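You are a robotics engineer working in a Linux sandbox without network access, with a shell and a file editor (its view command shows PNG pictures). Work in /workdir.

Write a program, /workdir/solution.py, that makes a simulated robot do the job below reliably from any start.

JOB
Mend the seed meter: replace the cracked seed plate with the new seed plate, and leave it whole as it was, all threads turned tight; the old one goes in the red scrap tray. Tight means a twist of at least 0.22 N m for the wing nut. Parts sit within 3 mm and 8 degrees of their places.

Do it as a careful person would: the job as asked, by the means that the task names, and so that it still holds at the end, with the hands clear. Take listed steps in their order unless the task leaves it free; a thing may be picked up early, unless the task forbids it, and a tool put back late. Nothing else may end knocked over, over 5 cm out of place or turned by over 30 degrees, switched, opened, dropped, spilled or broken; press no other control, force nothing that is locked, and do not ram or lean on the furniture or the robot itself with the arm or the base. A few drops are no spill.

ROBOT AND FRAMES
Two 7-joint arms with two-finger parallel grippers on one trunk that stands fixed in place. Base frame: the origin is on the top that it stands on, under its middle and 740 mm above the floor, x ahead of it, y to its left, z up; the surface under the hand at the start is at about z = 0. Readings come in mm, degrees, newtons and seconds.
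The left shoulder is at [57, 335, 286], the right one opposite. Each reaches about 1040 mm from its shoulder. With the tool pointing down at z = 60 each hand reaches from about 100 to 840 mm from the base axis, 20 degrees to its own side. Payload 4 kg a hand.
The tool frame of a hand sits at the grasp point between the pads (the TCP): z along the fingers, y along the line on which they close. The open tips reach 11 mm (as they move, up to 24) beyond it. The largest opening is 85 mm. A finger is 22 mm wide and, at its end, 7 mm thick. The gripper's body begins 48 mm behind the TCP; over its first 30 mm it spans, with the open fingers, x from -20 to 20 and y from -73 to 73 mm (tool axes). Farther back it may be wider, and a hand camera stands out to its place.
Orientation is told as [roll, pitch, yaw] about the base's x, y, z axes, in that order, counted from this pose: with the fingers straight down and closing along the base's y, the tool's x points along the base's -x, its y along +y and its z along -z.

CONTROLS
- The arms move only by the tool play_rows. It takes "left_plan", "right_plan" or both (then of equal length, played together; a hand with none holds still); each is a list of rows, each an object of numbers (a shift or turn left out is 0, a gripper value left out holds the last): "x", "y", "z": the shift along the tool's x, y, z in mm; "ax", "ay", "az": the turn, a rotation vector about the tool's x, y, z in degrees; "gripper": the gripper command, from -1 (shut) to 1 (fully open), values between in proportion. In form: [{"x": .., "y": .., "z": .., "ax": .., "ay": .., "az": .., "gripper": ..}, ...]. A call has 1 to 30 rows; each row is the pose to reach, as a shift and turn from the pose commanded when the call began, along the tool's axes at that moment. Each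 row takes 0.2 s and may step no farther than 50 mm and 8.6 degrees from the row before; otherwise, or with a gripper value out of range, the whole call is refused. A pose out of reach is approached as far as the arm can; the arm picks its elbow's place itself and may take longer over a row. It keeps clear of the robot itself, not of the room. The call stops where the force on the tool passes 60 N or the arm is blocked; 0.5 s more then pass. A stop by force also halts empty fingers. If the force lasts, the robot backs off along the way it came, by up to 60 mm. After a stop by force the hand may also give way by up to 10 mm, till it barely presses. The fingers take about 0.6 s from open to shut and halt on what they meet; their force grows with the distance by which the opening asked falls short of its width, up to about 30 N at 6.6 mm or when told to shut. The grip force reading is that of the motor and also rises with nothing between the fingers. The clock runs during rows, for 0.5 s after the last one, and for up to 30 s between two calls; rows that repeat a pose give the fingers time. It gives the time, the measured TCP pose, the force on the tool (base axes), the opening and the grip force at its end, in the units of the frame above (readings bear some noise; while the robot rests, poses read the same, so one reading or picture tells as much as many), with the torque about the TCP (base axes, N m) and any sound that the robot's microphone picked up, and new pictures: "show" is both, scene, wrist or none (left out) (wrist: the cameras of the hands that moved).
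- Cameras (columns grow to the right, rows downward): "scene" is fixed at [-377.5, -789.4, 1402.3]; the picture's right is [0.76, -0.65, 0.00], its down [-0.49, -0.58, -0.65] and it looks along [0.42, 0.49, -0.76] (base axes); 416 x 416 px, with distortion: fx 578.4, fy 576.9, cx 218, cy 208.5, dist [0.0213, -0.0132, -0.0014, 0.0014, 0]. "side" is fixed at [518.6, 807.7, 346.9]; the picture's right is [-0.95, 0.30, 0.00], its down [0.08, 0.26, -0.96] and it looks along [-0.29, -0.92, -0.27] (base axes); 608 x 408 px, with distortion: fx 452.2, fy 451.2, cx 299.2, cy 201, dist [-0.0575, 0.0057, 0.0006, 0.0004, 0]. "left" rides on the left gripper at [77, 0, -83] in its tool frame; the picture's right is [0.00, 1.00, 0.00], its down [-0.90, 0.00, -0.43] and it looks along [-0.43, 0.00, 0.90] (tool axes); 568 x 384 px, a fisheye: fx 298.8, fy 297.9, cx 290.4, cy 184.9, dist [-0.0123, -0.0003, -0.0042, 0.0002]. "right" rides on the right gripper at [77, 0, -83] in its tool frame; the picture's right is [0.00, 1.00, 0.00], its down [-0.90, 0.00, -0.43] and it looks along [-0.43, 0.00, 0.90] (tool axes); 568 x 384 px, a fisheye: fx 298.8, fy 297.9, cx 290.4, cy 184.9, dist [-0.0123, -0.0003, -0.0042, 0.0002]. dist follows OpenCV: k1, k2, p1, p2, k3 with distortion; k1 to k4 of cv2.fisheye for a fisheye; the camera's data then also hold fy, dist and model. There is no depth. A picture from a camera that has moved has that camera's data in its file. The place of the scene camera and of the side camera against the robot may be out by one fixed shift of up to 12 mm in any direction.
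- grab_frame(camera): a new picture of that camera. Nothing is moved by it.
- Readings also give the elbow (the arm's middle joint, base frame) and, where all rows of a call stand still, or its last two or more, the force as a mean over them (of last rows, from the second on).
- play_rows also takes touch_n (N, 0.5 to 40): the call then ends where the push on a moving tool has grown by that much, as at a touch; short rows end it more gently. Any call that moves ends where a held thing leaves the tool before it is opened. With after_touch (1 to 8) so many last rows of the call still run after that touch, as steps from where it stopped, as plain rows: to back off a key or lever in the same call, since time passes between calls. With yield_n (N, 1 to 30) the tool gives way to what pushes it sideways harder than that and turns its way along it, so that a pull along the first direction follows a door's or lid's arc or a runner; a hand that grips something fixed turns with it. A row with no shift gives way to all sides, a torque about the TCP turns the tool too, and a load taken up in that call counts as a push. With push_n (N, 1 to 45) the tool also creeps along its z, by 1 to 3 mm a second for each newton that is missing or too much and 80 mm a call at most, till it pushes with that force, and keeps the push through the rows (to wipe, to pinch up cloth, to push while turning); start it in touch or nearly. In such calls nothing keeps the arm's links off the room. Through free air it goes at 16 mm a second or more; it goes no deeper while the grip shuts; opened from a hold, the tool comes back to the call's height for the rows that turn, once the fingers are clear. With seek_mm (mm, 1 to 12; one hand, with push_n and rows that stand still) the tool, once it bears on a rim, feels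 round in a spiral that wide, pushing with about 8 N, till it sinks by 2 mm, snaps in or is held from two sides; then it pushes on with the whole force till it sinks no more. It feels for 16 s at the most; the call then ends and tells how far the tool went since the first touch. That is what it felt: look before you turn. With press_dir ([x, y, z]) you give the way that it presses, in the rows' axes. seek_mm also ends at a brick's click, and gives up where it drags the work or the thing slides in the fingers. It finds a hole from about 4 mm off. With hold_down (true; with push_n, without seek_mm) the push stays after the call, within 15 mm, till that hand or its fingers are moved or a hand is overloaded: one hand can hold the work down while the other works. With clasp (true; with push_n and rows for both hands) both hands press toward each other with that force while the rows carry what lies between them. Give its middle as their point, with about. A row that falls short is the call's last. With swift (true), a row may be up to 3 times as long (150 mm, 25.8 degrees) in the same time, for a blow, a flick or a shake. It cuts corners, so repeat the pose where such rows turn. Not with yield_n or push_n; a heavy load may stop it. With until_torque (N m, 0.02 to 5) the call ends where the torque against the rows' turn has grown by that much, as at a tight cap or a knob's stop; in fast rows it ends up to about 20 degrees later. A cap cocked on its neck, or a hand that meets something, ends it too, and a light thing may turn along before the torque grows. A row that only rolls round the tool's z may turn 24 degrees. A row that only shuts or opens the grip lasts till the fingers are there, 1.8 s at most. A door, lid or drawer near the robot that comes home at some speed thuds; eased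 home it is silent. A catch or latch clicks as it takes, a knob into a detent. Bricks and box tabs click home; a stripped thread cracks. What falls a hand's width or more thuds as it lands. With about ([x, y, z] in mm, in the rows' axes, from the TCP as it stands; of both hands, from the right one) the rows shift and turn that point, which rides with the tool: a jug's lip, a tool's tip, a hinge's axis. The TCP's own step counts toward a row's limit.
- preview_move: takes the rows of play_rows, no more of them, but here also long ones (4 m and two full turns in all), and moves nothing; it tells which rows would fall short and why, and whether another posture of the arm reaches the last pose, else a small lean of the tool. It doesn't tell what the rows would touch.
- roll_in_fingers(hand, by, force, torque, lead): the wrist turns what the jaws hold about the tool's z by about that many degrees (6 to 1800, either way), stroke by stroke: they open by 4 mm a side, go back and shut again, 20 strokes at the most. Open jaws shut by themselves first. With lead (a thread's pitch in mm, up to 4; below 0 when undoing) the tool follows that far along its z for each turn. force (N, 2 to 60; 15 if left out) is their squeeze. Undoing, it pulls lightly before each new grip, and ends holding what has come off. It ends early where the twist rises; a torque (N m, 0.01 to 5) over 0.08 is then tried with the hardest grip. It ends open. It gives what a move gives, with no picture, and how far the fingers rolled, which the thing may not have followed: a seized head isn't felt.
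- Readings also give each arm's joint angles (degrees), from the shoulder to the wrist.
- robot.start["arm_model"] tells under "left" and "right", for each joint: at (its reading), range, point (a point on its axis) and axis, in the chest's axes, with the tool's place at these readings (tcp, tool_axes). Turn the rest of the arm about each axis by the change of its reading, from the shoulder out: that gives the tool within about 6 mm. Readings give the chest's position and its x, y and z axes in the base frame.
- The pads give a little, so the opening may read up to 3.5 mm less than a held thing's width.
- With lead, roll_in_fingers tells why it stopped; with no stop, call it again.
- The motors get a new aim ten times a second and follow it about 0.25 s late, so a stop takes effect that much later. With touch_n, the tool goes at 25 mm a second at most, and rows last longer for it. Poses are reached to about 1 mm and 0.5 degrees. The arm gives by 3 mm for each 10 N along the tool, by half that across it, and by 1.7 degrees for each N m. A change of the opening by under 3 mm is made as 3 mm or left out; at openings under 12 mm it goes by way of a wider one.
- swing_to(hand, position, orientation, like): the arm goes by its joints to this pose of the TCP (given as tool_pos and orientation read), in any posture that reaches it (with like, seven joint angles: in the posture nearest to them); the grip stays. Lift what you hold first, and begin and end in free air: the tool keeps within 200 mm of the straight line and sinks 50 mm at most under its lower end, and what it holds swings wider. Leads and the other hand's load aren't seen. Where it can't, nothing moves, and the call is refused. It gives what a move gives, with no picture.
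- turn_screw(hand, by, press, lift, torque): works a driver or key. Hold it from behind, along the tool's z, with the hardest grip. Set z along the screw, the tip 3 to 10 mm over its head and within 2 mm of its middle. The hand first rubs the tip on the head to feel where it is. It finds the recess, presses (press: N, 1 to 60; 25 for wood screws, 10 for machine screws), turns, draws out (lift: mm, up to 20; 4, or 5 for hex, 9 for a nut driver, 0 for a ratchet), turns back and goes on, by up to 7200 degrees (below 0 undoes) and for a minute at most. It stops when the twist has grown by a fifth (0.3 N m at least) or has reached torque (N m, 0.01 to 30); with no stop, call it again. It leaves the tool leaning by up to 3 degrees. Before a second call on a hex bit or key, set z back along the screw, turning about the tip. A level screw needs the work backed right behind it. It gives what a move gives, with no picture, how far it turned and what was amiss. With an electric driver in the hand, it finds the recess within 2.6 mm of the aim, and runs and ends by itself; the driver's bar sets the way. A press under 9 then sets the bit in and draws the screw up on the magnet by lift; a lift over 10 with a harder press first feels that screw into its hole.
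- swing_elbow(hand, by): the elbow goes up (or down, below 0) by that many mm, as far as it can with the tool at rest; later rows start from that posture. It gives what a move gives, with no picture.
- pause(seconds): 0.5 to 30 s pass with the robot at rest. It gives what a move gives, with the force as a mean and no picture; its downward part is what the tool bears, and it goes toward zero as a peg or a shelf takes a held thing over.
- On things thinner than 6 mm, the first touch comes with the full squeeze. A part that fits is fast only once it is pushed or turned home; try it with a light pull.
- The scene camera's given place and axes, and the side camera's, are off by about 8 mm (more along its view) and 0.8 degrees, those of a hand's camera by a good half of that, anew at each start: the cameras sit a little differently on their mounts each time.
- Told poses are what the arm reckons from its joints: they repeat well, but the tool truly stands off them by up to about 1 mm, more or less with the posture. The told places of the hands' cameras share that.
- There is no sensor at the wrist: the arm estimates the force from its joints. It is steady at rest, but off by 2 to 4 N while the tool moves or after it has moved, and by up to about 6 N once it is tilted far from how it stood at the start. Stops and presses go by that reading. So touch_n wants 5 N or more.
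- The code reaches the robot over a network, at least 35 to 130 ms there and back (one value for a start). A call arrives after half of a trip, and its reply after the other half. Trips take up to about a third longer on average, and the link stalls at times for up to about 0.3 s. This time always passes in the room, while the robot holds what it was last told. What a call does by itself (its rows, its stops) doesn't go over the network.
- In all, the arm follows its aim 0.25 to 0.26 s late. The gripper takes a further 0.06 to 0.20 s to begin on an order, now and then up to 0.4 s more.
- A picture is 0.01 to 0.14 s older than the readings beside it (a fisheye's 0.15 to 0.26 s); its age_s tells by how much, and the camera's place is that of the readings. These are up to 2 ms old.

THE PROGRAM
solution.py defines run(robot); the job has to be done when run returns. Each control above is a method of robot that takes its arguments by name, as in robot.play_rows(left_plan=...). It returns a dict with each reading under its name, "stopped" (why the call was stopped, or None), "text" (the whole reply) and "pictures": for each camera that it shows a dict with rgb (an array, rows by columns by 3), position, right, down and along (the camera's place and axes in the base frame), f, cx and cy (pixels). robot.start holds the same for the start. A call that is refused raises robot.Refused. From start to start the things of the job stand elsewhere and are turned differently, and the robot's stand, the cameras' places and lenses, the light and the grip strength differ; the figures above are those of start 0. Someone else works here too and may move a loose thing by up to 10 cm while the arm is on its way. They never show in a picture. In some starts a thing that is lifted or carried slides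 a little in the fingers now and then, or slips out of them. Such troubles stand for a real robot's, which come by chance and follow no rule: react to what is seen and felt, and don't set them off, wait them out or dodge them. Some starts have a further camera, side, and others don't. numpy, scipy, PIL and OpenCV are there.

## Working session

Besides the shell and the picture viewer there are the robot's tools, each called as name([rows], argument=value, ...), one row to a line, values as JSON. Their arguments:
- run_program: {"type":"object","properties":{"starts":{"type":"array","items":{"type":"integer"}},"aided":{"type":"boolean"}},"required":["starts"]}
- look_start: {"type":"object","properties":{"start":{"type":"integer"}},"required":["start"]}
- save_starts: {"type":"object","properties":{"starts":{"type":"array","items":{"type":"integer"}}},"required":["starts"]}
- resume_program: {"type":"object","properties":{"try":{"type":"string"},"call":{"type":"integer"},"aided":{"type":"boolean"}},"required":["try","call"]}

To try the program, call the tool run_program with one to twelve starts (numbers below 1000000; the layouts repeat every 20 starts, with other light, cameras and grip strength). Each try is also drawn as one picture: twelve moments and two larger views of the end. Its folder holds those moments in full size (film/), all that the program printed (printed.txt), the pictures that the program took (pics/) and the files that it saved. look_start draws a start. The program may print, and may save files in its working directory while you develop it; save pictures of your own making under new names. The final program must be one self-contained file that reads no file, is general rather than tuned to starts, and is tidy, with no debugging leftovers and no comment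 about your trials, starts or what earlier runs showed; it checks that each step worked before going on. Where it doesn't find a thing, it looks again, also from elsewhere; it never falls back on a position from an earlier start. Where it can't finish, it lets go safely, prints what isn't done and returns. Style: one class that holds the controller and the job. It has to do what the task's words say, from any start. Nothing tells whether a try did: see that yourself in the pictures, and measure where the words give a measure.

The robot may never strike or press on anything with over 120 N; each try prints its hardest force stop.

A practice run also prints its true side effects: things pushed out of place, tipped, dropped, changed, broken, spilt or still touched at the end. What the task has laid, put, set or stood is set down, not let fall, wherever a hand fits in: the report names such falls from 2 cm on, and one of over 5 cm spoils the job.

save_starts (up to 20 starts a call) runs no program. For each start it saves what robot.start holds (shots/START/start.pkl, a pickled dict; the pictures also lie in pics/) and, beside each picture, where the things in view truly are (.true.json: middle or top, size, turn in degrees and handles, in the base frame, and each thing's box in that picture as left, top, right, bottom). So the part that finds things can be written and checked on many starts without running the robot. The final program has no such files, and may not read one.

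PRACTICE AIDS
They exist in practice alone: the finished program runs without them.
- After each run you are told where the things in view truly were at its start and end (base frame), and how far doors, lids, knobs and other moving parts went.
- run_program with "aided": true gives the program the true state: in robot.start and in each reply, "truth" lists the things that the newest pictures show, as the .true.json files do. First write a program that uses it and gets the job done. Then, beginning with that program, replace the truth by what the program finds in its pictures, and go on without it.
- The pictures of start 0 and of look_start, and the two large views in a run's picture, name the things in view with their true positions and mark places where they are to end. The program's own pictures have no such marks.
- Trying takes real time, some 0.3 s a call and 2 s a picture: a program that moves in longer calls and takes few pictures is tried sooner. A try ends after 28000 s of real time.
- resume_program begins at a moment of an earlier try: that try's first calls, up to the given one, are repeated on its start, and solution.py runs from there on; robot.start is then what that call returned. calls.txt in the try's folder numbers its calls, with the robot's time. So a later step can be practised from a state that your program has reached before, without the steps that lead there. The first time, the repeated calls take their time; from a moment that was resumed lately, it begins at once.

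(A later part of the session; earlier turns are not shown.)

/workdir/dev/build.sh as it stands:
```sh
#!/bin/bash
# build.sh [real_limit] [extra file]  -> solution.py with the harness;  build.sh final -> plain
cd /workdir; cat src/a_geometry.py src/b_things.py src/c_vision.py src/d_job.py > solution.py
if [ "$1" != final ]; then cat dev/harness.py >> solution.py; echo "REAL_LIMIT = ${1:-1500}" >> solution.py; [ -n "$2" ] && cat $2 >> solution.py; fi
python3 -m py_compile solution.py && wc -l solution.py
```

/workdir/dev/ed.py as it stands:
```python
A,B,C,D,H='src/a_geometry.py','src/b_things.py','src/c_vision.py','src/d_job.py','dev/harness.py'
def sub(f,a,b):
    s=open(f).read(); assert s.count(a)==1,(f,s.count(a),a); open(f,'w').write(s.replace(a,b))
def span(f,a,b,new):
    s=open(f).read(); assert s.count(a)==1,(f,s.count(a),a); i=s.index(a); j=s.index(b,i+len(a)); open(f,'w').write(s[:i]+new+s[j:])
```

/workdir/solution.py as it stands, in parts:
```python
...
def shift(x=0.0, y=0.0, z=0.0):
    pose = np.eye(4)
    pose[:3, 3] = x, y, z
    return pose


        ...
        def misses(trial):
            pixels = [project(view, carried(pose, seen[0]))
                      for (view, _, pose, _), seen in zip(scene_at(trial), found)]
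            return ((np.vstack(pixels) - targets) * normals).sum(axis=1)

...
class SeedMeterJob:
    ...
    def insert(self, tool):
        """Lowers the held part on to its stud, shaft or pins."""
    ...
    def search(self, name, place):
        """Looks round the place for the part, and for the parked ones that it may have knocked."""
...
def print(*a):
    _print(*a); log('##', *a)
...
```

```bash
cd /workdir; sed -n 228,272p src/d_job.py; sed -n '/^def thing/,/^PARTS/p' src/b_things.py; dev/build.sh final; python3 -m pyflakes solution.py 2>&1 | head; awk 'length>120{print FILENAME": "FNR}' solution.py; grep -n -i 'open(\|pickle\|truth\|trial\|debug\|start [0-9]' solution.py
```

```text
            self.lift(name)
        self.put_down(goals)
        return True

    def dig_out(self, name):
        """Parks the loose parts that leave the fingers no room at this one, and then the part itself."""
        points, known = carried(self.places[name], THINGS[name].shape.points), self.known(name)
        fast = ('cone', 'nut') if self.is_seated('nut') else ()
        gaps = {other: gap_to(THINGS[other].shape, known[other], points) for other in known
                if other in PARTS and other not in fast and not ('plate' in other and self.is_seated(other))}
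        for other in sorted(gaps, key=gaps.get):
            if gaps[other] < 45 and self.carry(other, None) and self.carry(name, None):
                raise RuntimeError(f'the {other} was moved to get at the {name}')
        self.ease_out(name)

    def ease_out(self, name):
        """Pinches the part by whatever sticks out, slides it toward the open, and parks it."""
        self.lost.add(name)
        self.map_room(name)
        points = carried(self.places[name], THINGS[name].shape.points)

        def burial(way):
            passed = np.vstack([points + share * np.r_[way, 5] for share in np.linspace(0.2, 1, 5)])
            return (map_values(self.relief, passed) - passed[:, 2:]).clip(0).mean(axis=0) @ [10, 3, 1]

        slide, options = shift(*min(circle(25, 24), key=burial), 5), []
        for pick, width, cost in nips_on(points):
            lift = max(0.0, self.overlaps(pick, width, TIGHT_ROOM)[0] + 0.5)
            pick = shift(z=lift) @ pick
            cost += lift ** 2 + sum(self.crowding(pose, width, TIGHT_ROOM) for pose in (pick, slide @ pick))
            options += [(cost + self.strain(hand, pick) + self.hand_cost(hand), hand, pick, width)
                        for hand in self.arms if lift < 7.5 and np.isfinite(self.strain(hand, pick))]
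        if not options or self.is_seated(name):
            raise RuntimeError(f'no way is seen to take the {name}')
        _, hand, pick, width = min(options, key=lambda option: option[0])
        self.use(hand)
        self.travel(shift(z=LOOK) @ pick, width + TIGHT_ROOM)
        self.grasp(name, pick, width, give=width - 2)
        self.failed_poses.append(pick)
        start = self.tool()
        self.move(slide @ start, pace=5, touch_n=10)
        self.places[name] = self.tool() @ inverse(start) @ self.places[name]
        self.lift(name)
        self.put_down(None)

def thing(shape, colour, patch, middle, symmetry, **details):
    """Describes a thing.

    patch: inner and outer radius of what it shows of its colour from above, about its middle.
    symmetry: the turn about its z after which it is the same, 0 if it is round.
    twins: its turns that leave its outline nearly the same. marks: (point, whether it is cream there).
    coats: its pieces with their colours. tipped: the ways it may lie other than upright.
    seat: its pose on the meter. entries: the heights at which its holes meet stud, shaft or pins.
    grips: the tool's yaws on it while it stands. floor: the lowest that the finger tips may go on it.
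    width: the opening in those grips. pinches: other pairs of points to take it by.
    tilt_costs: for letting it go at a tilt; they grow with each further move that it will take to right it.
    sheen: a colour that it may show in place of its own, by what it mirrors.
    """
    return SimpleNamespace(**{**dict(shape=shape, colour=colour, patch=patch, middle=np.array(middle, float),
                                     symmetry=symmetry, twins=[shift()], marks=[], coats=[(shape, colour)], tipped=[],
                                     pinches=[], sheen=None,
                                     tilt_costs={0: 0, 45: 25, 55: 50, 60: 130, 86: 140, 105: 260, 180: 300}),
                              **details})


ARM_COLUMN = prism(circle(46, 12), 0, 700, kind='filler', spacing=200)
TRUNK = joined(prism(circle(52, 12), 0, 105, kind='filler', spacing=200),
               prism(rectangle(-130, -10, -35, 35), 0, 700, kind='filler', spacing=200))
PLATE = dict(
    shape=plate_shape(), patch=(22, 56), middle=(0, 0, 5), symmetry=60, twins=[shift(), turn(z=30)],
    seat=shift(z=36), entries=(92, 54), grips=range(0, 360, 60), floor=7.3, width=33.6,
    tipped=turned_round([turn(x=tilt) @ turn(z=yaw) for tilt in (12, 24) for yaw in range(0, 30, 5)], 30))
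THINGS = {
    'meter': thing(meter_shape(), 'yellow', (61, 71), (0, 0, 40), 360,
                   coats=[(METER_BASE, 'dark'), (METER_BLOCK, 'yellow'), (METER_PAN, 'yellow')]),
    'tray': thing(tray_shape(), 'red', (62, 95), (0, 0, 12), 90),
    'old plate': thing(colour='pale', **PLATE),
    'new plate': thing(colour='green', **PLATE),
    'brush': thing(
        brush_shape(), 'dark', (0, 22), (-10, 0, 10), 360, sheen='glare',
        twins=[shift(), shift(z=16.3) @ turn(x=180)],
        marks=[((-28.5, y, z), z < 0) for y in (-12, 0, 12) for z in (-1, 15.3)],
        seat=shift(77, 0, 44), entries=(56,), grips=(0, 180), floor=2.5, width=52,
        tipped=turned_round([turn(x=180), turn(x=90), turn(x=-90), turn(y=90), turn(y=-90)], 12),
        pinches=[((0, -25.8, 8), (0, 25.8, 8)), ((-35.5, 0, 11), (10.85, 0, 11)), ((0, 0, 0.4), (0, 0, 15.9))]),
    'cone': thing(
        cone_shape(), 'pale', (6, 23), (0, 0, 9), 0, sheen='dull',
        seat=shift(z=58), entries=(92,), grips=range(0, 360, 30), floor=2, width=52,
        tilt_costs={0: 0, 52: 25, 62: 50, 69: 120, 73: 300, 88: 300, 90: 150, 96: 150, 98: 300},
        tipped=[turn(x=180), *turned_round([turn(x=22), turn(x=158)], 30), *turned_round([turn(x=90)], 15)],
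        pinches=[((x, y, 6), (-x, -y, 6)) for x, y in circle(25.85, 24)[:12]]),
    'nut': thing(
        nut_shape(), 'yellow', (0, 11), (0, 0, 10), 180, sheen='glare',
        seat=shift(z=78), entries=(92,), grips=(22.5, 157.5, 202.5, 337.5), floor=3.5, width=17,
        tilt_costs={0: 0, 23: 25, 33: 50, 38: 130, 86: 140, 105: 260, 180: 300},
        tipped=turned_round([turn(x=90) @ turn(z=19), turn(x=90) @ turn(z=-19), turn(x=127), turn(x=180)], 12),
        pinches=[((-21.9, 0, 17.8), (21.9, 0, 17.8)), ((0, -8.5, 6), (0, 8.5, 6)), ((0, 0, 0), (0, 0, 17)),
                 *[((x, -2, 14), (x, 2, 14)) for x in (-21, 21)]]),
}
STACK = ('new plate', 'brush', 'cone', 'nut')       # the order in which the meter is built up
PARTS = ('old plate', *STACK)
1698 solution.py
python3.13: No module named pyflakes
531:        def misses(trial):
533:                      for (view, _, pose, _), seen in zip(scene_at(trial), found)]
```

```bash
cd /workdir; cat > /tmp/e.py <<'EOF'
import sys; sys.path.insert(0,'dev')
from ed import *
span(B,"    return SimpleNamespace(**{**dict(shape=shape","\n\nARM_COLUMN",'''    usual = dict(twins=[shift()], marks=[], coats=[(shape, colour)], tipped=[], pinches=[], sheen=None,
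                 tilt_costs={0: 0, 45: 25, 55: 50, 60: 130, 86: 140, 105: 260, 180: 300})
    return SimpleNamespace(shape=shape, colour=colour, patch=patch, middle=np.array(middle, float), symmetry=symmetry,
                           **{**usual, **details})
''')
sub(C,"def misses(trial):","def misses(at):")
sub(C,"zip(scene_at(trial), found)","zip(scene_at(at), found)")
EOF
python3 /tmp/e.py; dev/build.sh final; awk 'length>120{print FILENAME": "FNR}' solution.py
python3 - <<'EOF'
import ast,re,builtins
s=open('solution.py').read(); t=ast.parse(s)
names=[n.name for n in ast.walk(t) if isinstance(n,(ast.FunctionDef,ast.ClassDef))]+[x.id for n in t.body if isinstance(n,ast.Assign) for x in n.targets if isinstance(x,ast.Name)]
print('unused',[n for n in set(names) if len(re.findall(r'\b'+n+r'\b',s))<2])
bound={n.id for n in ast.walk(t) if isinstance(n,ast.Name) and isinstance(n.ctx,ast.Store)}|{a.arg for a in ast.walk(t) if isinstance(a,ast.arg)}|set(names)|set(dir(builtins))|{(a.asname or a.name) for n in ast.walk(t) if isinstance(n,(ast.Import,ast.ImportFrom)) for a in n.names}|{h.name for h in ast.walk(t) if isinstance(h,ast.ExceptHandler)}
print('undefined',{n.id for n in ast.walk(t) if isinstance(n,ast.Name)}-bound)
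print('attrs', {a for a in re.findall(r'self\.(\w+)',s) if not re.search(r'def '+a+r'\b|self\.'+a+r'\b[^=\n]*= ',s)})
exec(compile(s,'s','exec'),{})
EOF
cp solution.py solution_final_a.py; rm -rf src_bak_1715; cp -r src src_bak_1715; md5sum solution.py
```

```text
1697 solution.py
unused ['__init__']
undefined set()
attrs set()
4ea280cf85eafc9aae879d5459102f09  solution.py
```

run_program(starts=[20120,31221,42322,53423,64524,75625,86726,97827,108928,210029,321130,432231])

```text
start 20120: the program ran to its end; ended at 549 s after 273 calls; force stops 0; side effects: none; picture: runs/032_start20120/film.png
truly, at the start (base frame, mm): seed plate middle [243.0, 304.0, 11.0], turned 145.0 degrees; cut-off brush middle [355.0, 50.0, 51.0], turned -90.0 degrees; hub cone middle [290.0, 50.0, 68.0], turned -90.0 degrees; wing nut middle [290.0, 50.0, 89.0], turned -90.0 degrees; cracked seed plate middle [290.0, 50.0, 47.0], turned -90.0 degrees; red scrap tray top [310.0, -240.0, 4.0], turned -90.0 degrees; leaflet middle [601.0, -11.0, 133.0], turned -91.0 degrees; red scrap tray middle [310.0, -240.0, 13.0], turned -90.0 degrees; oil bottle middle [665.0, -450.0, 109.0], turned -84.0 degrees
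truly, at the end (base frame, mm): seed plate middle [290.0, 50.0, 47.0], turned 150.0 degrees; cut-off brush middle [355.0, 50.0, 51.0], turned -90.0 degrees; hub cone middle [290.0, 49.0, 68.0], turned -91.0 degrees; wing nut middle [290.0, 50.0, 89.0], turned 22.0 degrees; cracked seed plate middle [310.0, -239.0, 15.0], turned -91.0 degrees; red scrap tray top [310.0, -240.0, 4.0], turned -90.0 degrees; leaflet middle [601.0, -11.0, 133.0], turned -91.0 degrees
The seed meter is mended.

start 31221: the program ran to its end; ended at 644 s after 331 calls; force stops 0; side effects: none; picture: runs/032_start31221/film.png
truly, at the start (base frame, mm): seed plate middle [240.0, 218.0, 11.0], turned -43.0 degrees; cut-off brush middle [354.0, 0.0, 51.0], turned -90.0 degrees; hub cone middle [290.0, 0.0, 68.0], turned -90.0 degrees; wing nut middle [290.0, 0.0, 89.0], turned -90.0 degrees; cracked seed plate middle [290.0, 0.0, 47.0], turned -90.0 degrees; red scrap tray top [310.0, -290.0, 4.0], turned -90.0 degrees; leaflet middle [562.0, -122.0, 133.0], turned -90.0 degrees; red scrap tray middle [310.0, -290.0, 13.0], turned -90.0 degrees
truly, at the end (base frame, mm): seed plate middle [290.0, 0.0, 47.0], turned -30.0 degrees; cut-off brush middle [354.0, -1.0, 51.0], turned -90.0 degrees; hub cone middle [289.0, 0.0, 68.0], turned -90.0 degrees; wing nut middle [290.0, 0.0, 89.0], turned -158.0 degrees; cracked seed plate middle [310.0, -292.0, 15.0], turned -90.0 degrees; red scrap tray top [310.0, -290.0, 4.0], turned -90.0 degrees
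fit the brush: the brush slipped out of the fingers
put on and tighten the wing nut: the nut slipped out of the fingers
The seed meter is mended.

start 42322: the program ran to its end; ended at 567 s after 289 calls; force stops 0; side effects: none; picture: runs/032_start42322/film.png
truly, at the start (base frame, mm): seed plate middle [242.0, 229.0, 11.0], turned 110.0 degrees; cut-off brush middle [354.0, 0.0, 51.0], turned -90.0 degrees; hub cone middle [290.0, 0.0, 68.0], turned -90.0 degrees; wing nut middle [290.0, 0.0, 89.0], turned -90.0 degrees; cracked seed plate middle [290.0, 0.0, 47.0], turned -90.0 degrees; red scrap tray top [310.0, -290.0, 4.0], turned -90.0 degrees; leaflet middle [592.0, -61.0, 133.0], turned -84.0 degrees; red scrap tray middle [310.0, -290.0, 13.0], turned -90.0 degrees
truly, at the end (base frame, mm): seed plate middle [290.0, 1.0, 47.0], turned 90.0 degrees; cut-off brush middle [354.0, 0.0, 51.0], turned -90.0 degrees; hub cone middle [290.0, 1.0, 68.0], turned -91.0 degrees; wing nut middle [290.0, 0.0, 89.0], turned -18.0 degrees; cracked seed plate middle [311.0, -288.0, 15.0], turned -90.0 degrees; red scrap tray top [310.0, -290.0, 4.0], turned -90.0 degrees
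The seed meter is mended.

start 53423: the program ran to its end; ended at 774 s after 368 calls; force stops 0; side effects: none; picture: runs/032_start53423/film.png
truly, at the start (base frame, mm): seed plate middle [129.0, 171.0, 11.0], turned -16.0 degrees; cut-off brush middle [354.0, -50.0, 51.0], turned -90.0 degrees; hub cone middle [290.0, -50.0, 68.0], turned -90.0 degrees; wing nut middle [290.0, -50.0, 89.0], turned -90.0 degrees; cracked seed plate middle [290.0, -50.0, 47.0], turned -90.0 degrees; red scrap tray top [310.0, -340.0, 4.0], turned -90.0 degrees; red scrap tray middle [310.0, -340.0, 13.0], turned -90.0 degrees; leaflet middle [573.0, -138.0, 133.0], turned -78.0 degrees
truly, at the end (base frame, mm): seed plate middle [291.0, -50.0, 47.0], turned -30.0 degrees; cut-off brush middle [354.0, -50.0, 51.0], turned -91.0 degrees; hub cone middle [289.0, -50.0, 68.0], turned -91.0 degrees; wing nut middle [290.0, -50.0, 89.0], turned -32.0 degrees; cracked seed plate middle [312.0, -339.0, 15.0], turned -91.0 degrees; red scrap tray top [310.0, -340.0, 4.0], turned -90.0 degrees; leaflet middle [573.0, -138.0, 133.0], turned -78.0 degrees
put on and tighten the wing nut: the nut slipped out of the fingers
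put on and tighten the wing nut: the nut slipped out of the fingers
put on and tighten the wing nut: the nut slipped out of the fingers
The seed meter is mended.

start 64524: the program ran to its end; ended at 610 s after 299 calls; force stops 0; side effects: none; picture: runs/032_start64524/film.png
truly, at the start (base frame, mm): seed plate middle [72.0, 144.0, 11.0], turned 119.0 degrees; cut-off brush middle [304.0, -50.0, 51.0], turned -90.0 degrees; hub cone middle [240.0, -50.0, 68.0], turned -90.0 degrees; wing nut middle [240.0, -50.0, 89.0], turned -90.0 degrees; cracked seed plate middle [240.0, -50.0, 47.0], turned -90.0 degrees; red scrap tray top [260.0, -340.0, 4.0], turned -90.0 degrees; oil bottle middle [615.0, -550.0, 109.0], turned -84.0 degrees; leaflet middle [515.0, -56.0, 133.0], turned -77.0 degrees; squeeze bottle middle [592.0, -670.0, 86.0], turned -71.0 degrees; red scrap tray middle [260.0, -340.0, 13.0], turned -90.0 degrees
truly, at the end (base frame, mm): seed plate middle [240.0, -51.0, 47.0], turned 90.0 degrees; cut-off brush middle [305.0, -50.0, 51.0], turned -90.0 degrees; hub cone middle [240.0, -50.0, 68.0], turned -91.0 degrees; wing nut middle [240.0, -50.0, 89.0], turned 158.0 degrees; cracked seed plate middle [261.0, -340.0, 15.0], turned -90.0 degrees; red scrap tray top [260.0, -340.0, 4.0], turned -90.0 degrees; leaflet middle [515.0, -56.0, 133.0], turned -77.0 degrees
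take off the brush: the brush slipped out of the fingers
put the cracked plate in the scrap tray: the old plate slipped out of the fingers
put on and tighten the wing nut: the nut slipped out of the fingers
The seed meter is mended.

start 75625: the program ran to its end; ended at 500 s after 257 calls; force stops 0; side effects: none; picture: runs/032_start75625/film.png
truly, at the start (base frame, mm): seed plate middle [327.0, 415.0, 11.0], turned 171.0 degrees; cut-off brush middle [354.0, 50.0, 51.0], turned -90.0 degrees; hub cone middle [290.0, 50.0, 68.0], turned -90.0 degrees; wing nut middle [290.0, 50.0, 89.0], turned -90.0 degrees; cracked seed plate middle [290.0, 50.0, 47.0], turned -90.0 degrees; red scrap tray top [310.0, -240.0, 4.0], turned -90.0 degrees; leaflet middle [548.0, -14.0, 133.0], turned -97.0 degrees; oil bottle middle [654.0, 670.0, 109.0], turned -113.0 degrees; red scrap tray middle [310.0, -240.0, 13.0], turned -90.0 degrees
truly, at the end (base frame, mm): seed plate middle [291.0, 49.0, 47.0], turned 150.0 degrees; cut-off brush middle [354.0, 50.0, 51.0], turned -90.0 degrees; hub cone middle [290.0, 49.0, 68.0], turned -90.0 degrees; wing nut middle [290.0, 50.0, 89.0], turned -3.0 degrees; cracked seed plate middle [312.0, -238.0, 15.0], turned -90.0 degrees; red scrap tray top [310.0, -240.0, 4.0], turned -90.0 degrees; leaflet middle [548.0, -14.0, 133.0], turned -97.0 degrees
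The seed meter is mended.

start 86726: the program ran to its end; ended at 619 s after 303 calls; force stops 0; side effects: none; picture: runs/032_start86726/film.png
truly, at the start (base frame, mm): seed plate middle [164.0, 170.0, 11.0], turned -118.0 degrees; cut-off brush middle [354.0, -50.0, 51.0], turned -90.0 degrees; hub cone middle [290.0, -50.0, 68.0], turned -90.0 degrees; wing nut middle [290.0, -50.0, 89.0], turned -90.0 degrees; cracked seed plate middle [290.0, -50.0, 47.0], turned -90.0 degrees; red scrap tray top [310.0, -340.0, 4.0], turned -90.0 degrees; leaflet middle [534.0, 69.0, 133.0], turned -89.0 degrees; red scrap tray middle [310.0, -340.0, 13.0], turned -90.0 degrees; oil bottle middle [665.0, -550.0, 109.0], turned -84.0 degrees
truly, at the end (base frame, mm): seed plate middle [291.0, -50.0, 47.0], turned -90.0 degrees; cut-off brush middle [355.0, -51.0, 51.0], turned -90.0 degrees; hub cone middle [291.0, -51.0, 68.0], turned -91.0 degrees; wing nut middle [290.0, -50.0, 89.0], turned -16.0 degrees; cracked seed plate middle [311.0, -342.0, 15.0], turned -90.0 degrees; red scrap tray top [310.0, -340.0, 4.0], turned -90.0 degrees; leaflet middle [534.0, 69.0, 133.0], turned -89.0 degrees
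The seed meter is mended.

start 97827: the program ran to its end; ended at 508 s after 263 calls; force stops 0; side effects: none; picture: runs/032_start97827/film.png
truly, at the start (base frame, mm): seed plate middle [275.0, 247.0, 11.0], turned 3.0 degrees; cut-off brush middle [355.0, 50.0, 51.0], turned -90.0 degrees; hub cone middle [290.0, 50.0, 68.0], turned -90.0 degrees; wing nut middle [290.0, 50.0, 89.0], turned -90.0 degrees; cracked seed plate middle [290.0, 50.0, 47.0], turned -90.0 degrees; red scrap tray top [310.0, -240.0, 4.0], turned -90.0 degrees; leaflet middle [555.0, 83.0, 133.0], turned -77.0 degrees; red scrap tray middle [310.0, -240.0, 13.0], turned -90.0 degrees; oil bottle middle [665.0, -450.0, 109.0], turned -84.0 degrees
truly, at the end (base frame, mm): seed plate middle [291.0, 49.0, 47.0], turned 30.0 degrees; cut-off brush middle [354.0, 49.0, 51.0], turned -90.0 degrees; hub cone middle [291.0, 51.0, 68.0], turned -91.0 degrees; wing nut middle [290.0, 50.0, 89.0], turned -74.0 degrees; cracked seed plate middle [312.0, -240.0, 15.0], turned -90.0 degrees; red scrap tray top [310.0, -240.0, 4.0], turned -90.0 degrees; red scrap tray middle [310.0, -240.0, 13.0], turned -90.0 degrees
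The seed meter is mended.

start 108928: the program ran to its end; ended at 680 s after 342 calls; force stops 0; side effects: none; picture: runs/032_start108928/film.png
truly, at the start (base frame, mm): seed plate middle [217.0, 417.0, 11.0], turned -12.0 degrees; cut-off brush middle [355.0, 100.0, 51.0], turned -90.0 degrees; hub cone middle [290.0, 100.0, 68.0], turned -90.0 degrees; wing nut middle [290.0, 100.0, 89.0], turned -90.0 degrees; cracked seed plate middle [290.0, 100.0, 47.0], turned -90.0 degrees; red scrap tray top [310.0, -190.0, 4.0], turned -90.0 degrees; leaflet middle [579.0, 122.0, 133.0], turned -84.0 degrees; red scrap tray middle [310.0, -190.0, 13.0], turned -90.0 degrees; oil bottle middle [654.0, 720.0, 109.0], turned -113.0 degrees
truly, at the end (base frame, mm): seed plate middle [290.0, 100.0, 47.0], turned -30.0 degrees; cut-off brush middle [354.0, 99.0, 51.0], turned -90.0 degrees; hub cone middle [289.0, 100.0, 68.0], turned -88.0 degrees; wing nut middle [290.0, 100.0, 89.0], turned 16.0 degrees; cracked seed plate middle [310.0, -192.0, 15.0], turned -90.0 degrees; red scrap tray top [310.0, -190.0, 4.0], turned -90.0 degrees; red scrap tray middle [310.0, -190.0, 13.0], turned -90.0 degrees
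fit the new plate: the new plate slipped out of the fingers
put on and tighten the wing nut: the nut slipped out of the fingers
The seed meter is mended.

start 210029: the program ran to its end; ended at 506 s after 274 calls; force stops 0; side effects: none; picture: runs/032_start210029/film.png
truly, at the start (base frame, mm): seed plate middle [301.0, 266.0, 11.0], turned -122.0 degrees; cut-off brush middle [304.0, 0.0, 51.0], turned -90.0 degrees; hub cone middle [240.0, 0.0, 68.0], turned -90.0 degrees; wing nut middle [240.0, 0.0, 89.0], turned -90.0 degrees; cracked seed plate middle [240.0, 0.0, 47.0], turned -90.0 degrees; red scrap tray top [260.0, -290.0, 4.0], turned -90.0 degrees; leaflet middle [548.0, -62.0, 133.0], turned -84.0 degrees; oil bottle middle [615.0, -500.0, 109.0], turned -84.0 degrees; red scrap tray middle [260.0, -290.0, 13.0], turned -90.0 degrees
truly, at the end (base frame, mm): seed plate middle [240.0, -1.0, 47.0], turned -150.0 degrees; cut-off brush middle [304.0, 0.0, 51.0], turned -90.0 degrees; hub cone middle [239.0, 0.0, 68.0], turned -90.0 degrees; wing nut middle [240.0, 0.0, 89.0], turned -11.0 degrees; cracked seed plate middle [261.0, -291.0, 15.0], turned -90.0 degrees; red scrap tray top [260.0, -290.0, 4.0], turned -90.0 degrees; leaflet middle [548.0, -62.0, 133.0], turned -84.0 degrees
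The seed meter is mended.

start 321130: the program ran to its end; ended at 546 s after 287 calls; force stops 0; side effects: none; picture: runs/032_start321130/film.png
truly, at the start (base frame, mm): seed plate middle [217.0, 289.0, 11.0], turned 101.0 degrees; cut-off brush middle [355.0, 50.0, 51.0], turned -90.0 degrees; hub cone middle [290.0, 50.0, 68.0], turned -90.0 degrees; wing nut middle [290.0, 50.0, 89.0], turned -90.0 degrees; cracked seed plate middle [290.0, 50.0, 47.0], turned -90.0 degrees; red scrap tray top [310.0, -240.0, 4.0], turned -90.0 degrees; leaflet middle [552.0, 163.0, 133.0], turned -72.0 degrees; red scrap tray middle [310.0, -240.0, 13.0], turned -90.0 degrees
truly, at the end (base frame, mm): seed plate middle [290.0, 50.0, 47.0], turned 90.0 degrees; cut-off brush middle [354.0, 49.0, 51.0], turned -90.0 degrees; hub cone middle [289.0, 51.0, 68.0], turned -91.0 degrees; wing nut middle [290.0, 50.0, 89.0], turned 147.0 degrees; cracked seed plate middle [311.0, -241.0, 15.0], turned -91.0 degrees; red scrap tray top [310.0, -240.0, 4.0], turned -90.0 degrees; red scrap tray middle [310.0, -240.0, 13.0], turned -90.0 degrees
The seed meter is mended.

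start 432231: the program ran to its end; ended at 510 s after 268 calls; force stops 0; side effects: none; picture: runs/032_start432231/film.png
truly, at the start (base frame, mm): seed plate middle [244.0, 153.0, 11.0], turned -173.0 degrees; cut-off brush middle [254.0, -50.0, 51.0], turned -90.0 degrees; hub cone middle [190.0, -50.0, 68.0], turned -90.0 degrees; wing nut middle [190.0, -50.0, 89.0], turned -90.0 degrees; cracked seed plate middle [190.0, -50.0, 47.0], turned -90.0 degrees; red scrap tray top [210.0, -340.0, 4.0], turned -90.0 degrees; oil bottle middle [565.0, -550.0, 109.0], turned -84.0 degrees; leaflet middle [472.0, -166.0, 133.0], turned -101.0 degrees; squeeze bottle middle [542.0, -670.0, 86.0], turned -71.0 degrees; red scrap tray middle [210.0, -340.0, 13.0], turned -90.0 degrees
truly, at the end (base frame, mm): seed plate middle [190.0, -51.0, 47.0], turned -150.0 degrees; cut-off brush middle [254.0, -51.0, 51.0], turned -90.0 degrees; hub cone middle [191.0, -51.0, 68.0], turned -91.0 degrees; wing nut middle [190.0, -50.0, 89.0], turned 27.0 degrees; cracked seed plate middle [212.0, -340.0, 15.0], turned -90.0 degrees; red scrap tray top [210.0, -340.0, 4.0], turned -90.0 degrees; leaflet middle [472.0, -166.0, 133.0], turned -101.0 degrees
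The seed meter is mended.
```

View /workdir/runs/032_start64524/film.png

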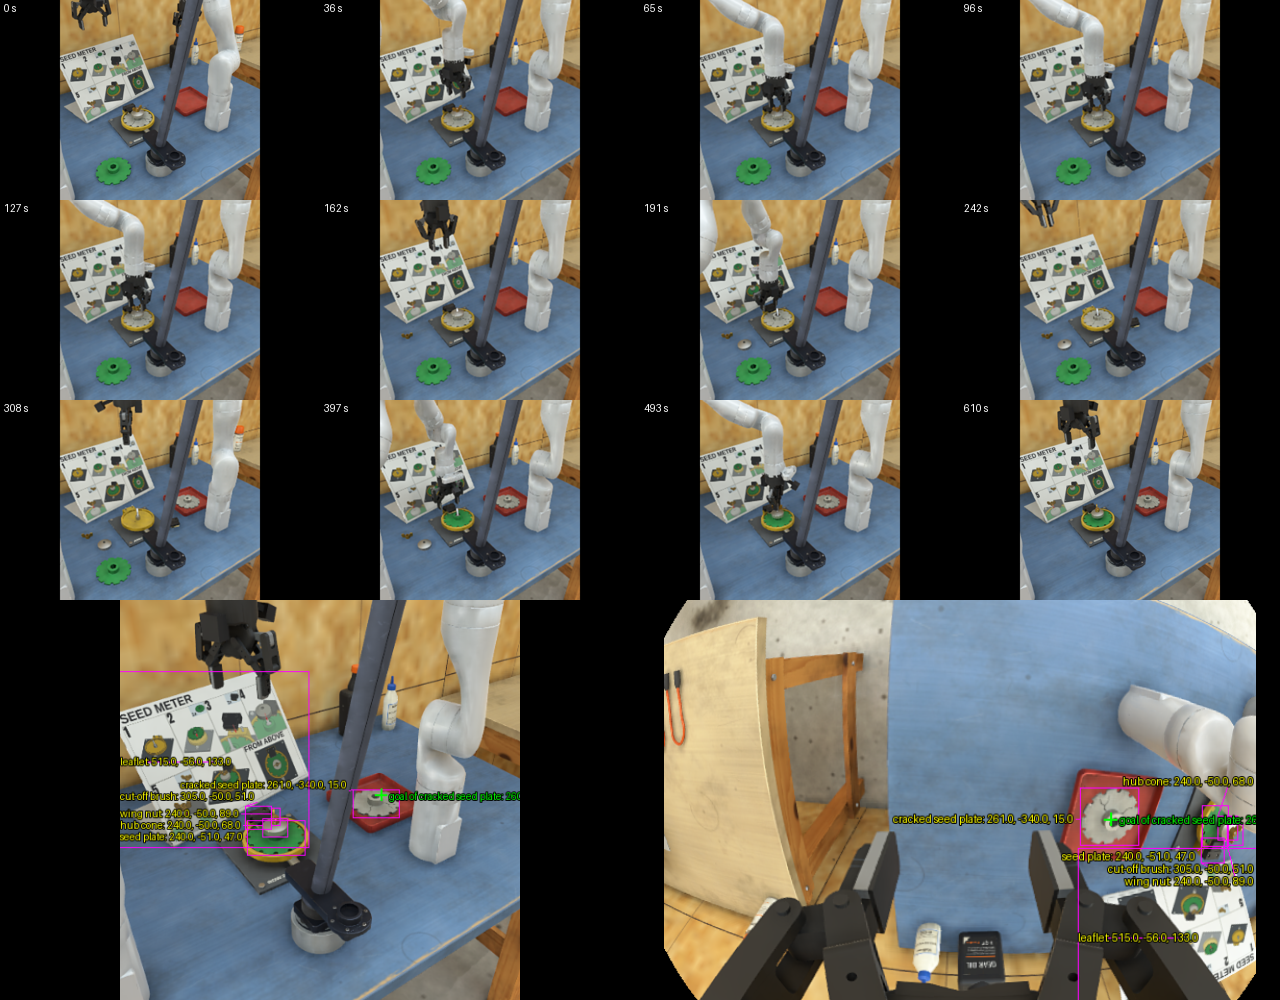

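View /workdir/runs/032_start53423/film.png

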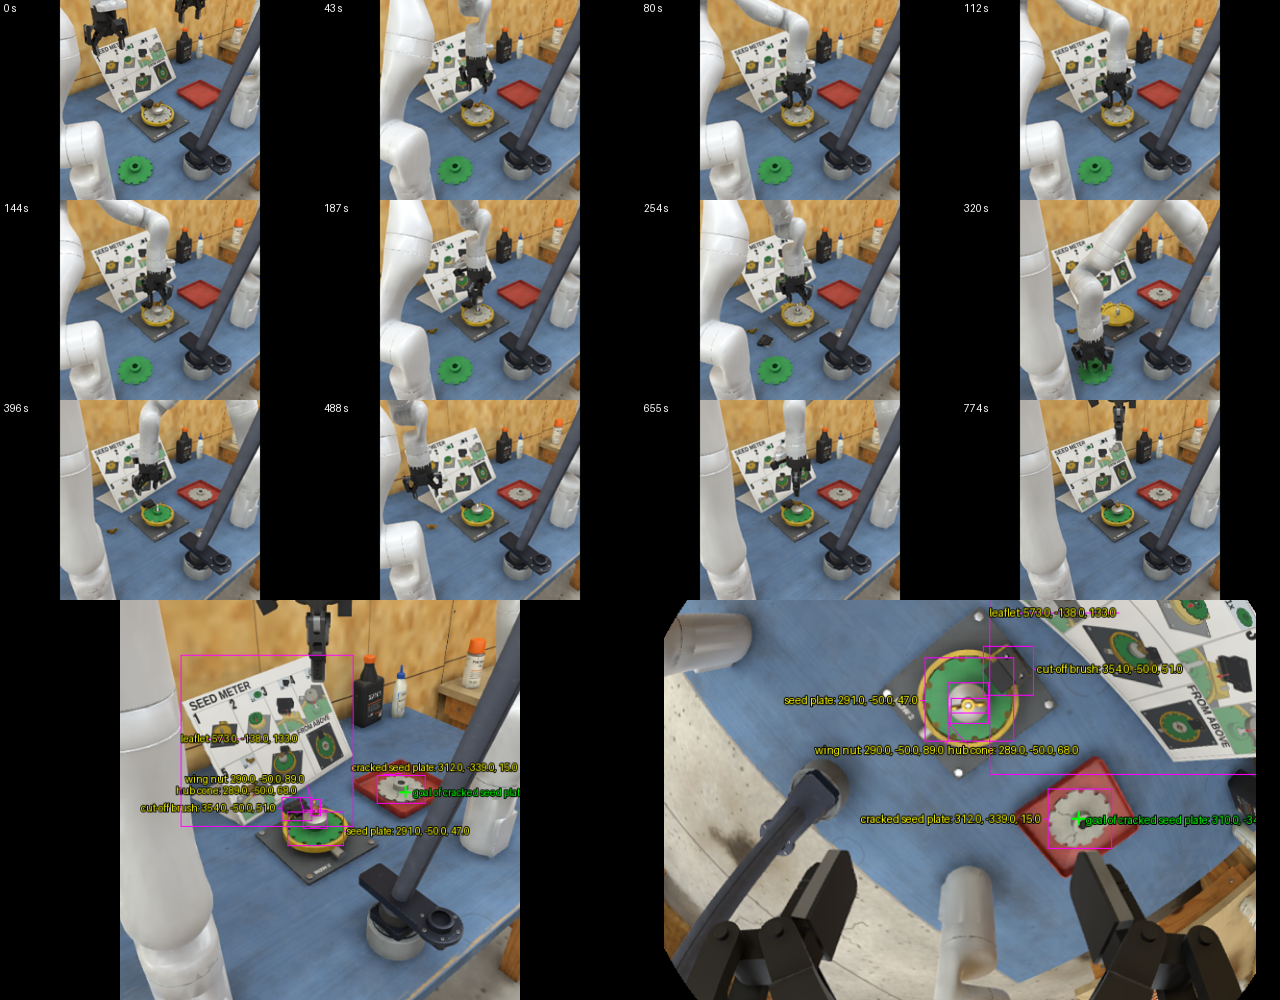

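run_program(starts=[543332,654433,765534,876635,987736,198837,309938,411039])

```text
start 543332: the program ran to its end; ended at 516 s after 257 calls; force stops 0; side effects: none; picture: runs/033_start543332/film.png
truly, at the start (base frame, mm): seed plate middle [14.0, 147.0, 11.0], turned -21.0 degrees; cut-off brush middle [305.0, 100.0, 51.0], turned -90.0 degrees; hub cone middle [240.0, 100.0, 68.0], turned -90.0 degrees; wing nut middle [240.0, 100.0, 89.0], turned -90.0 degrees; cracked seed plate middle [240.0, 100.0, 47.0], turned -90.0 degrees; red scrap tray top [260.0, -190.0, 4.0], turned -90.0 degrees; leaflet middle [491.0, -24.0, 133.0], turned -95.0 degrees; red scrap tray middle [260.0, -190.0, 13.0], turned -90.0 degrees
truly, at the end (base frame, mm): seed plate middle [240.0, 100.0, 47.0], turned -30.0 degrees; cut-off brush middle [304.0, 100.0, 51.0], turned -90.0 degrees; hub cone middle [240.0, 101.0, 68.0], turned -91.0 degrees; wing nut middle [240.0, 100.0, 89.0], turned 23.0 degrees; cracked seed plate middle [258.0, -189.0, 15.0], turned -90.0 degrees; red scrap tray top [260.0, -190.0, 4.0], turned -90.0 degrees; leaflet middle [491.0, -24.0, 133.0], turned -95.0 degrees; red scrap tray middle [260.0, -190.0, 13.0], turned -90.0 degrees
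The seed meter is mended.

start 654433: the program ran to its end; ended at 654 s after 321 calls; force stops 0; side effects: none; picture: runs/033_start654433/film.png
truly, at the start (base frame, mm): seed plate middle [187.0, 157.0, 11.0], turned 156.0 degrees; cut-off brush middle [354.0, -100.0, 51.0], turned -90.0 degrees; hub cone middle [290.0, -100.0, 68.0], turned -90.0 degrees; wing nut middle [290.0, -100.0, 89.0], turned -90.0 degrees; cracked seed plate middle [290.0, -100.0, 47.0], turned -90.0 degrees; red scrap tray top [310.0, -390.0, 4.0], turned -90.0 degrees; oil bottle middle [665.0, -600.0, 109.0], turned -84.0 degrees; squeeze bottle middle [641.0, -720.0, 86.0], turned -71.0 degrees; leaflet middle [534.0, -185.0, 133.0], turned -91.0 degrees; red scrap tray middle [310.0, -390.0, 13.0], turned -90.0 degrees
truly, at the end (base frame, mm): seed plate middle [290.0, -101.0, 47.0], turned 150.0 degrees; cut-off brush middle [355.0, -101.0, 51.0], turned -90.0 degrees; hub cone middle [291.0, -100.0, 68.0], turned -90.0 degrees; wing nut middle [290.0, -100.0, 89.0], turned 171.0 degrees; cracked seed plate middle [312.0, -388.0, 15.0], turned -91.0 degrees; red scrap tray top [310.0, -390.0, 4.0], turned -90.0 degrees
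take off the wing nut: the nut slipped out of the fingers
put the cracked plate in the scrap tray: the old plate slipped out of the fingers
The seed meter is mended.

start 765534: the program ran to its end; ended at 581 s after 284 calls; force stops 0; side effects: none; picture: runs/033_start765534/film.png
truly, at the start (base frame, mm): seed plate middle [217.0, 170.0, 11.0], turned -45.0 degrees; cut-off brush middle [354.0, 0.0, 51.0], turned -90.0 degrees; hub cone middle [290.0, 0.0, 68.0], turned -90.0 degrees; wing nut middle [290.0, 0.0, 89.0], turned -90.0 degrees; cracked seed plate middle [290.0, 0.0, 47.0], turned -90.0 degrees; red scrap tray top [310.0, -290.0, 4.0], turned -90.0 degrees; red scrap tray middle [310.0, -290.0, 13.0], turned -90.0 degrees; leaflet middle [570.0, 109.0, 133.0], turned -96.0 degrees; oil bottle middle [665.0, -500.0, 109.0], turned -84.0 degrees
truly, at the end (base frame, mm): seed plate middle [290.0, 0.0, 47.0], turned -30.0 degrees; cut-off brush middle [354.0, 0.0, 51.0], turned -90.0 degrees; hub cone middle [291.0, 0.0, 68.0], turned -86.0 degrees; wing nut middle [290.0, 0.0, 89.0], turned 0.0 degrees; cracked seed plate middle [309.0, -291.0, 15.0], turned -90.0 degrees; red scrap tray top [310.0, -290.0, 4.0], turned -90.0 degrees; leaflet middle [570.0, 109.0, 133.0], turned -96.0 degrees
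put on and tighten the wing nut: the nut slipped out of the fingers
The seed meter is mended.

start 876635: the program ran to its end; ended at 476 s after 253 calls; force stops 0; side effects: none; picture: runs/033_start876635/film.png
truly, at the start (base frame, mm): seed plate middle [199.0, 173.0, 11.0], turned 8.0 degrees; cut-off brush middle [254.0, -100.0, 51.0], turned -90.0 degrees; hub cone middle [190.0, -100.0, 68.0], turned -90.0 degrees; wing nut middle [190.0, -100.0, 89.0], turned -90.0 degrees; cracked seed plate middle [190.0, -100.0, 47.0], turned -90.0 degrees; red scrap tray top [210.0, -390.0, 4.0], turned -90.0 degrees; oil bottle middle [565.0, -600.0, 109.0], turned -84.0 degrees; leaflet middle [501.0, -38.0, 133.0], turned -88.0 degrees; squeeze bottle middle [541.0, -720.0, 86.0], turned -71.0 degrees; red scrap tray middle [210.0, -390.0, 13.0], turned -90.0 degrees
truly, at the end (base frame, mm): seed plate middle [190.0, -100.0, 47.0], turned 30.0 degrees; cut-off brush middle [254.0, -101.0, 51.0], turned -90.0 degrees; hub cone middle [190.0, -100.0, 68.0], turned -90.0 degrees; wing nut middle [190.0, -100.0, 89.0], turned 38.0 degrees; cracked seed plate middle [210.0, -392.0, 15.0], turned -60.0 degrees; red scrap tray top [210.0, -390.0, 4.0], turned -90.0 degrees
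The seed meter is mended.

start 987736: the program ran to its end; ended at 511 s after 265 calls; force stops 0; side effects: none; picture: runs/033_start987736/film.png
truly, at the start (base frame, mm): seed plate middle [278.0, 342.0, 11.0], turned -65.0 degrees; cut-off brush middle [354.0, 100.0, 51.0], turned -90.0 degrees; hub cone middle [290.0, 100.0, 68.0], turned -90.0 degrees; wing nut middle [290.0, 100.0, 89.0], turned -90.0 degrees; cracked seed plate middle [290.0, 100.0, 47.0], turned -90.0 degrees; red scrap tray top [310.0, -190.0, 4.0], turned -90.0 degrees; leaflet middle [550.0, 102.0, 133.0], turned -89.0 degrees; red scrap tray middle [310.0, -190.0, 13.0], turned -90.0 degrees
truly, at the end (base frame, mm): seed plate middle [290.0, 100.0, 47.0], turned -90.0 degrees; cut-off brush middle [354.0, 101.0, 51.0], turned -90.0 degrees; hub cone middle [290.0, 99.0, 68.0], turned -91.0 degrees; wing nut middle [290.0, 100.0, 89.0], turned 88.0 degrees; cracked seed plate middle [311.0, -189.0, 15.0], turned -90.0 degrees; red scrap tray top [310.0, -190.0, 4.0], turned -90.0 degrees; red scrap tray middle [310.0, -190.0, 13.0], turned -90.0 degrees
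The seed meter is mended.

start 198837: the program ran to its end; ended at 586 s after 276 calls; force stops 0; side effects: none; picture: runs/033_start198837/film.png
truly, at the start (base frame, mm): seed plate middle [230.0, 419.0, 11.0], turned -161.0 degrees; cut-off brush middle [254.0, 50.0, 51.0], turned -90.0 degrees; hub cone middle [190.0, 50.0, 68.0], turned -90.0 degrees; wing nut middle [190.0, 50.0, 89.0], turned -90.0 degrees; cracked seed plate middle [190.0, 50.0, 47.0], turned -90.0 degrees; red scrap tray top [210.0, -240.0, 4.0], turned -90.0 degrees; leaflet middle [449.0, 12.0, 133.0], turned -100.0 degrees; oil bottle middle [554.0, 670.0, 109.0], turned -113.0 degrees; red scrap tray middle [210.0, -240.0, 13.0], turned -90.0 degrees
truly, at the end (base frame, mm): seed plate middle [189.0, 50.0, 47.0], turned 150.0 degrees; cut-off brush middle [254.0, 50.0, 51.0], turned -90.0 degrees; hub cone middle [191.0, 51.0, 68.0], turned -91.0 degrees; wing nut middle [190.0, 50.0, 89.0], turned -38.0 degrees; cracked seed plate middle [212.0, -239.0, 15.0], turned -90.0 degrees; red scrap tray top [210.0, -240.0, 4.0], turned -90.0 degrees; leaflet middle [449.0, 12.0, 133.0], turned -100.0 degrees
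The seed meter is mended.

start 309938: the program ran to its end; ended at 573 s after 285 calls; force stops 0; side effects: none; picture: runs/033_start309938/film.png
truly, at the start (base frame, mm): seed plate middle [197.0, 345.0, 11.0], turned 74.0 degrees; cut-off brush middle [255.0, 50.0, 51.0], turned -90.0 degrees; hub cone middle [190.0, 50.0, 68.0], turned -90.0 degrees; wing nut middle [190.0, 50.0, 89.0], turned -90.0 degrees; cracked seed plate middle [190.0, 50.0, 47.0], turned -90.0 degrees; red scrap tray top [210.0, -240.0, 4.0], turned -90.0 degrees; leaflet middle [458.0, 79.0, 133.0], turned -94.0 degrees; oil bottle middle [554.0, 670.0, 109.0], turned -113.0 degrees; red scrap tray middle [210.0, -240.0, 13.0], turned -90.0 degrees; oil bottle middle [565.0, -450.0, 109.0], turned -84.0 degrees
truly, at the end (base frame, mm): seed plate middle [190.0, 50.0, 47.0], turned 90.0 degrees; cut-off brush middle [255.0, 50.0, 51.0], turned -90.0 degrees; hub cone middle [191.0, 50.0, 68.0], turned -91.0 degrees; wing nut middle [190.0, 50.0, 89.0], turned 70.0 degrees; cracked seed plate middle [211.0, -239.0, 15.0], turned -90.0 degrees; red scrap tray top [210.0, -240.0, 4.0], turned -90.0 degrees; leaflet middle [458.0, 79.0, 133.0], turned -94.0 degrees
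take off the brush: the brush slipped out of the fingers
The seed meter is mended.

start 411039: the program ran to its end; ended at 469 s after 250 calls; force stops 0; side effects: none; picture: runs/033_start411039/film.png
truly, at the start (base frame, mm): seed plate middle [246.0, 278.0, 11.0], turned -60.0 degrees; cut-off brush middle [355.0, 50.0, 51.0], turned -90.0 degrees; hub cone middle [290.0, 50.0, 68.0], turned -90.0 degrees; wing nut middle [290.0, 50.0, 89.0], turned -90.0 degrees; cracked seed plate middle [290.0, 50.0, 47.0], turned -90.0 degrees; red scrap tray top [310.0, -240.0, 4.0], turned -90.0 degrees; leaflet middle [581.0, -41.0, 133.0], turned -89.0 degrees; red scrap tray middle [310.0, -240.0, 13.0], turned -90.0 degrees
truly, at the end (base frame, mm): seed plate middle [290.0, 50.0, 47.0], turned -30.0 degrees; cut-off brush middle [354.0, 50.0, 51.0], turned -90.0 degrees; hub cone middle [291.0, 50.0, 68.0], turned -90.0 degrees; wing nut middle [290.0, 50.0, 89.0], turned 8.0 degrees; cracked seed plate middle [309.0, -241.0, 15.0], turned -90.0 degrees; red scrap tray top [310.0, -240.0, 4.0], turned -90.0 degrees; leaflet middle [581.0, -41.0, 133.0], turned -89.0 degrees
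The seed meter is mended.
```

```bash
cd /workdir; md5sum solution.py solution_final_a.py; tail -4 solution.py; cat runs/03[23]_*/printed.txt | sort | uniq -c; grep -l slipped runs/03[23]_*/printed.txt | wc -l
```

```text
4ea280cf85eafc9aae879d5459102f09  solution.py
4ea280cf85eafc9aae879d5459102f09  solution_final_a.py


def run(robot):
    SeedMeterJob(robot).run()
     20 The seed meter is mended.
      1 fit the brush: the brush slipped out of the fingers
      1 fit the new plate: the new plate slipped out of the fingers
      7 put on and tighten the wing nut: the nut slipped out of the fingers
      2 put the cracked plate in the scrap tray: the old plate slipped out of the fingers
      2 take off the brush: the brush slipped out of the fingers
      1 take off the wing nut: the nut slipped out of the fingers
7
```

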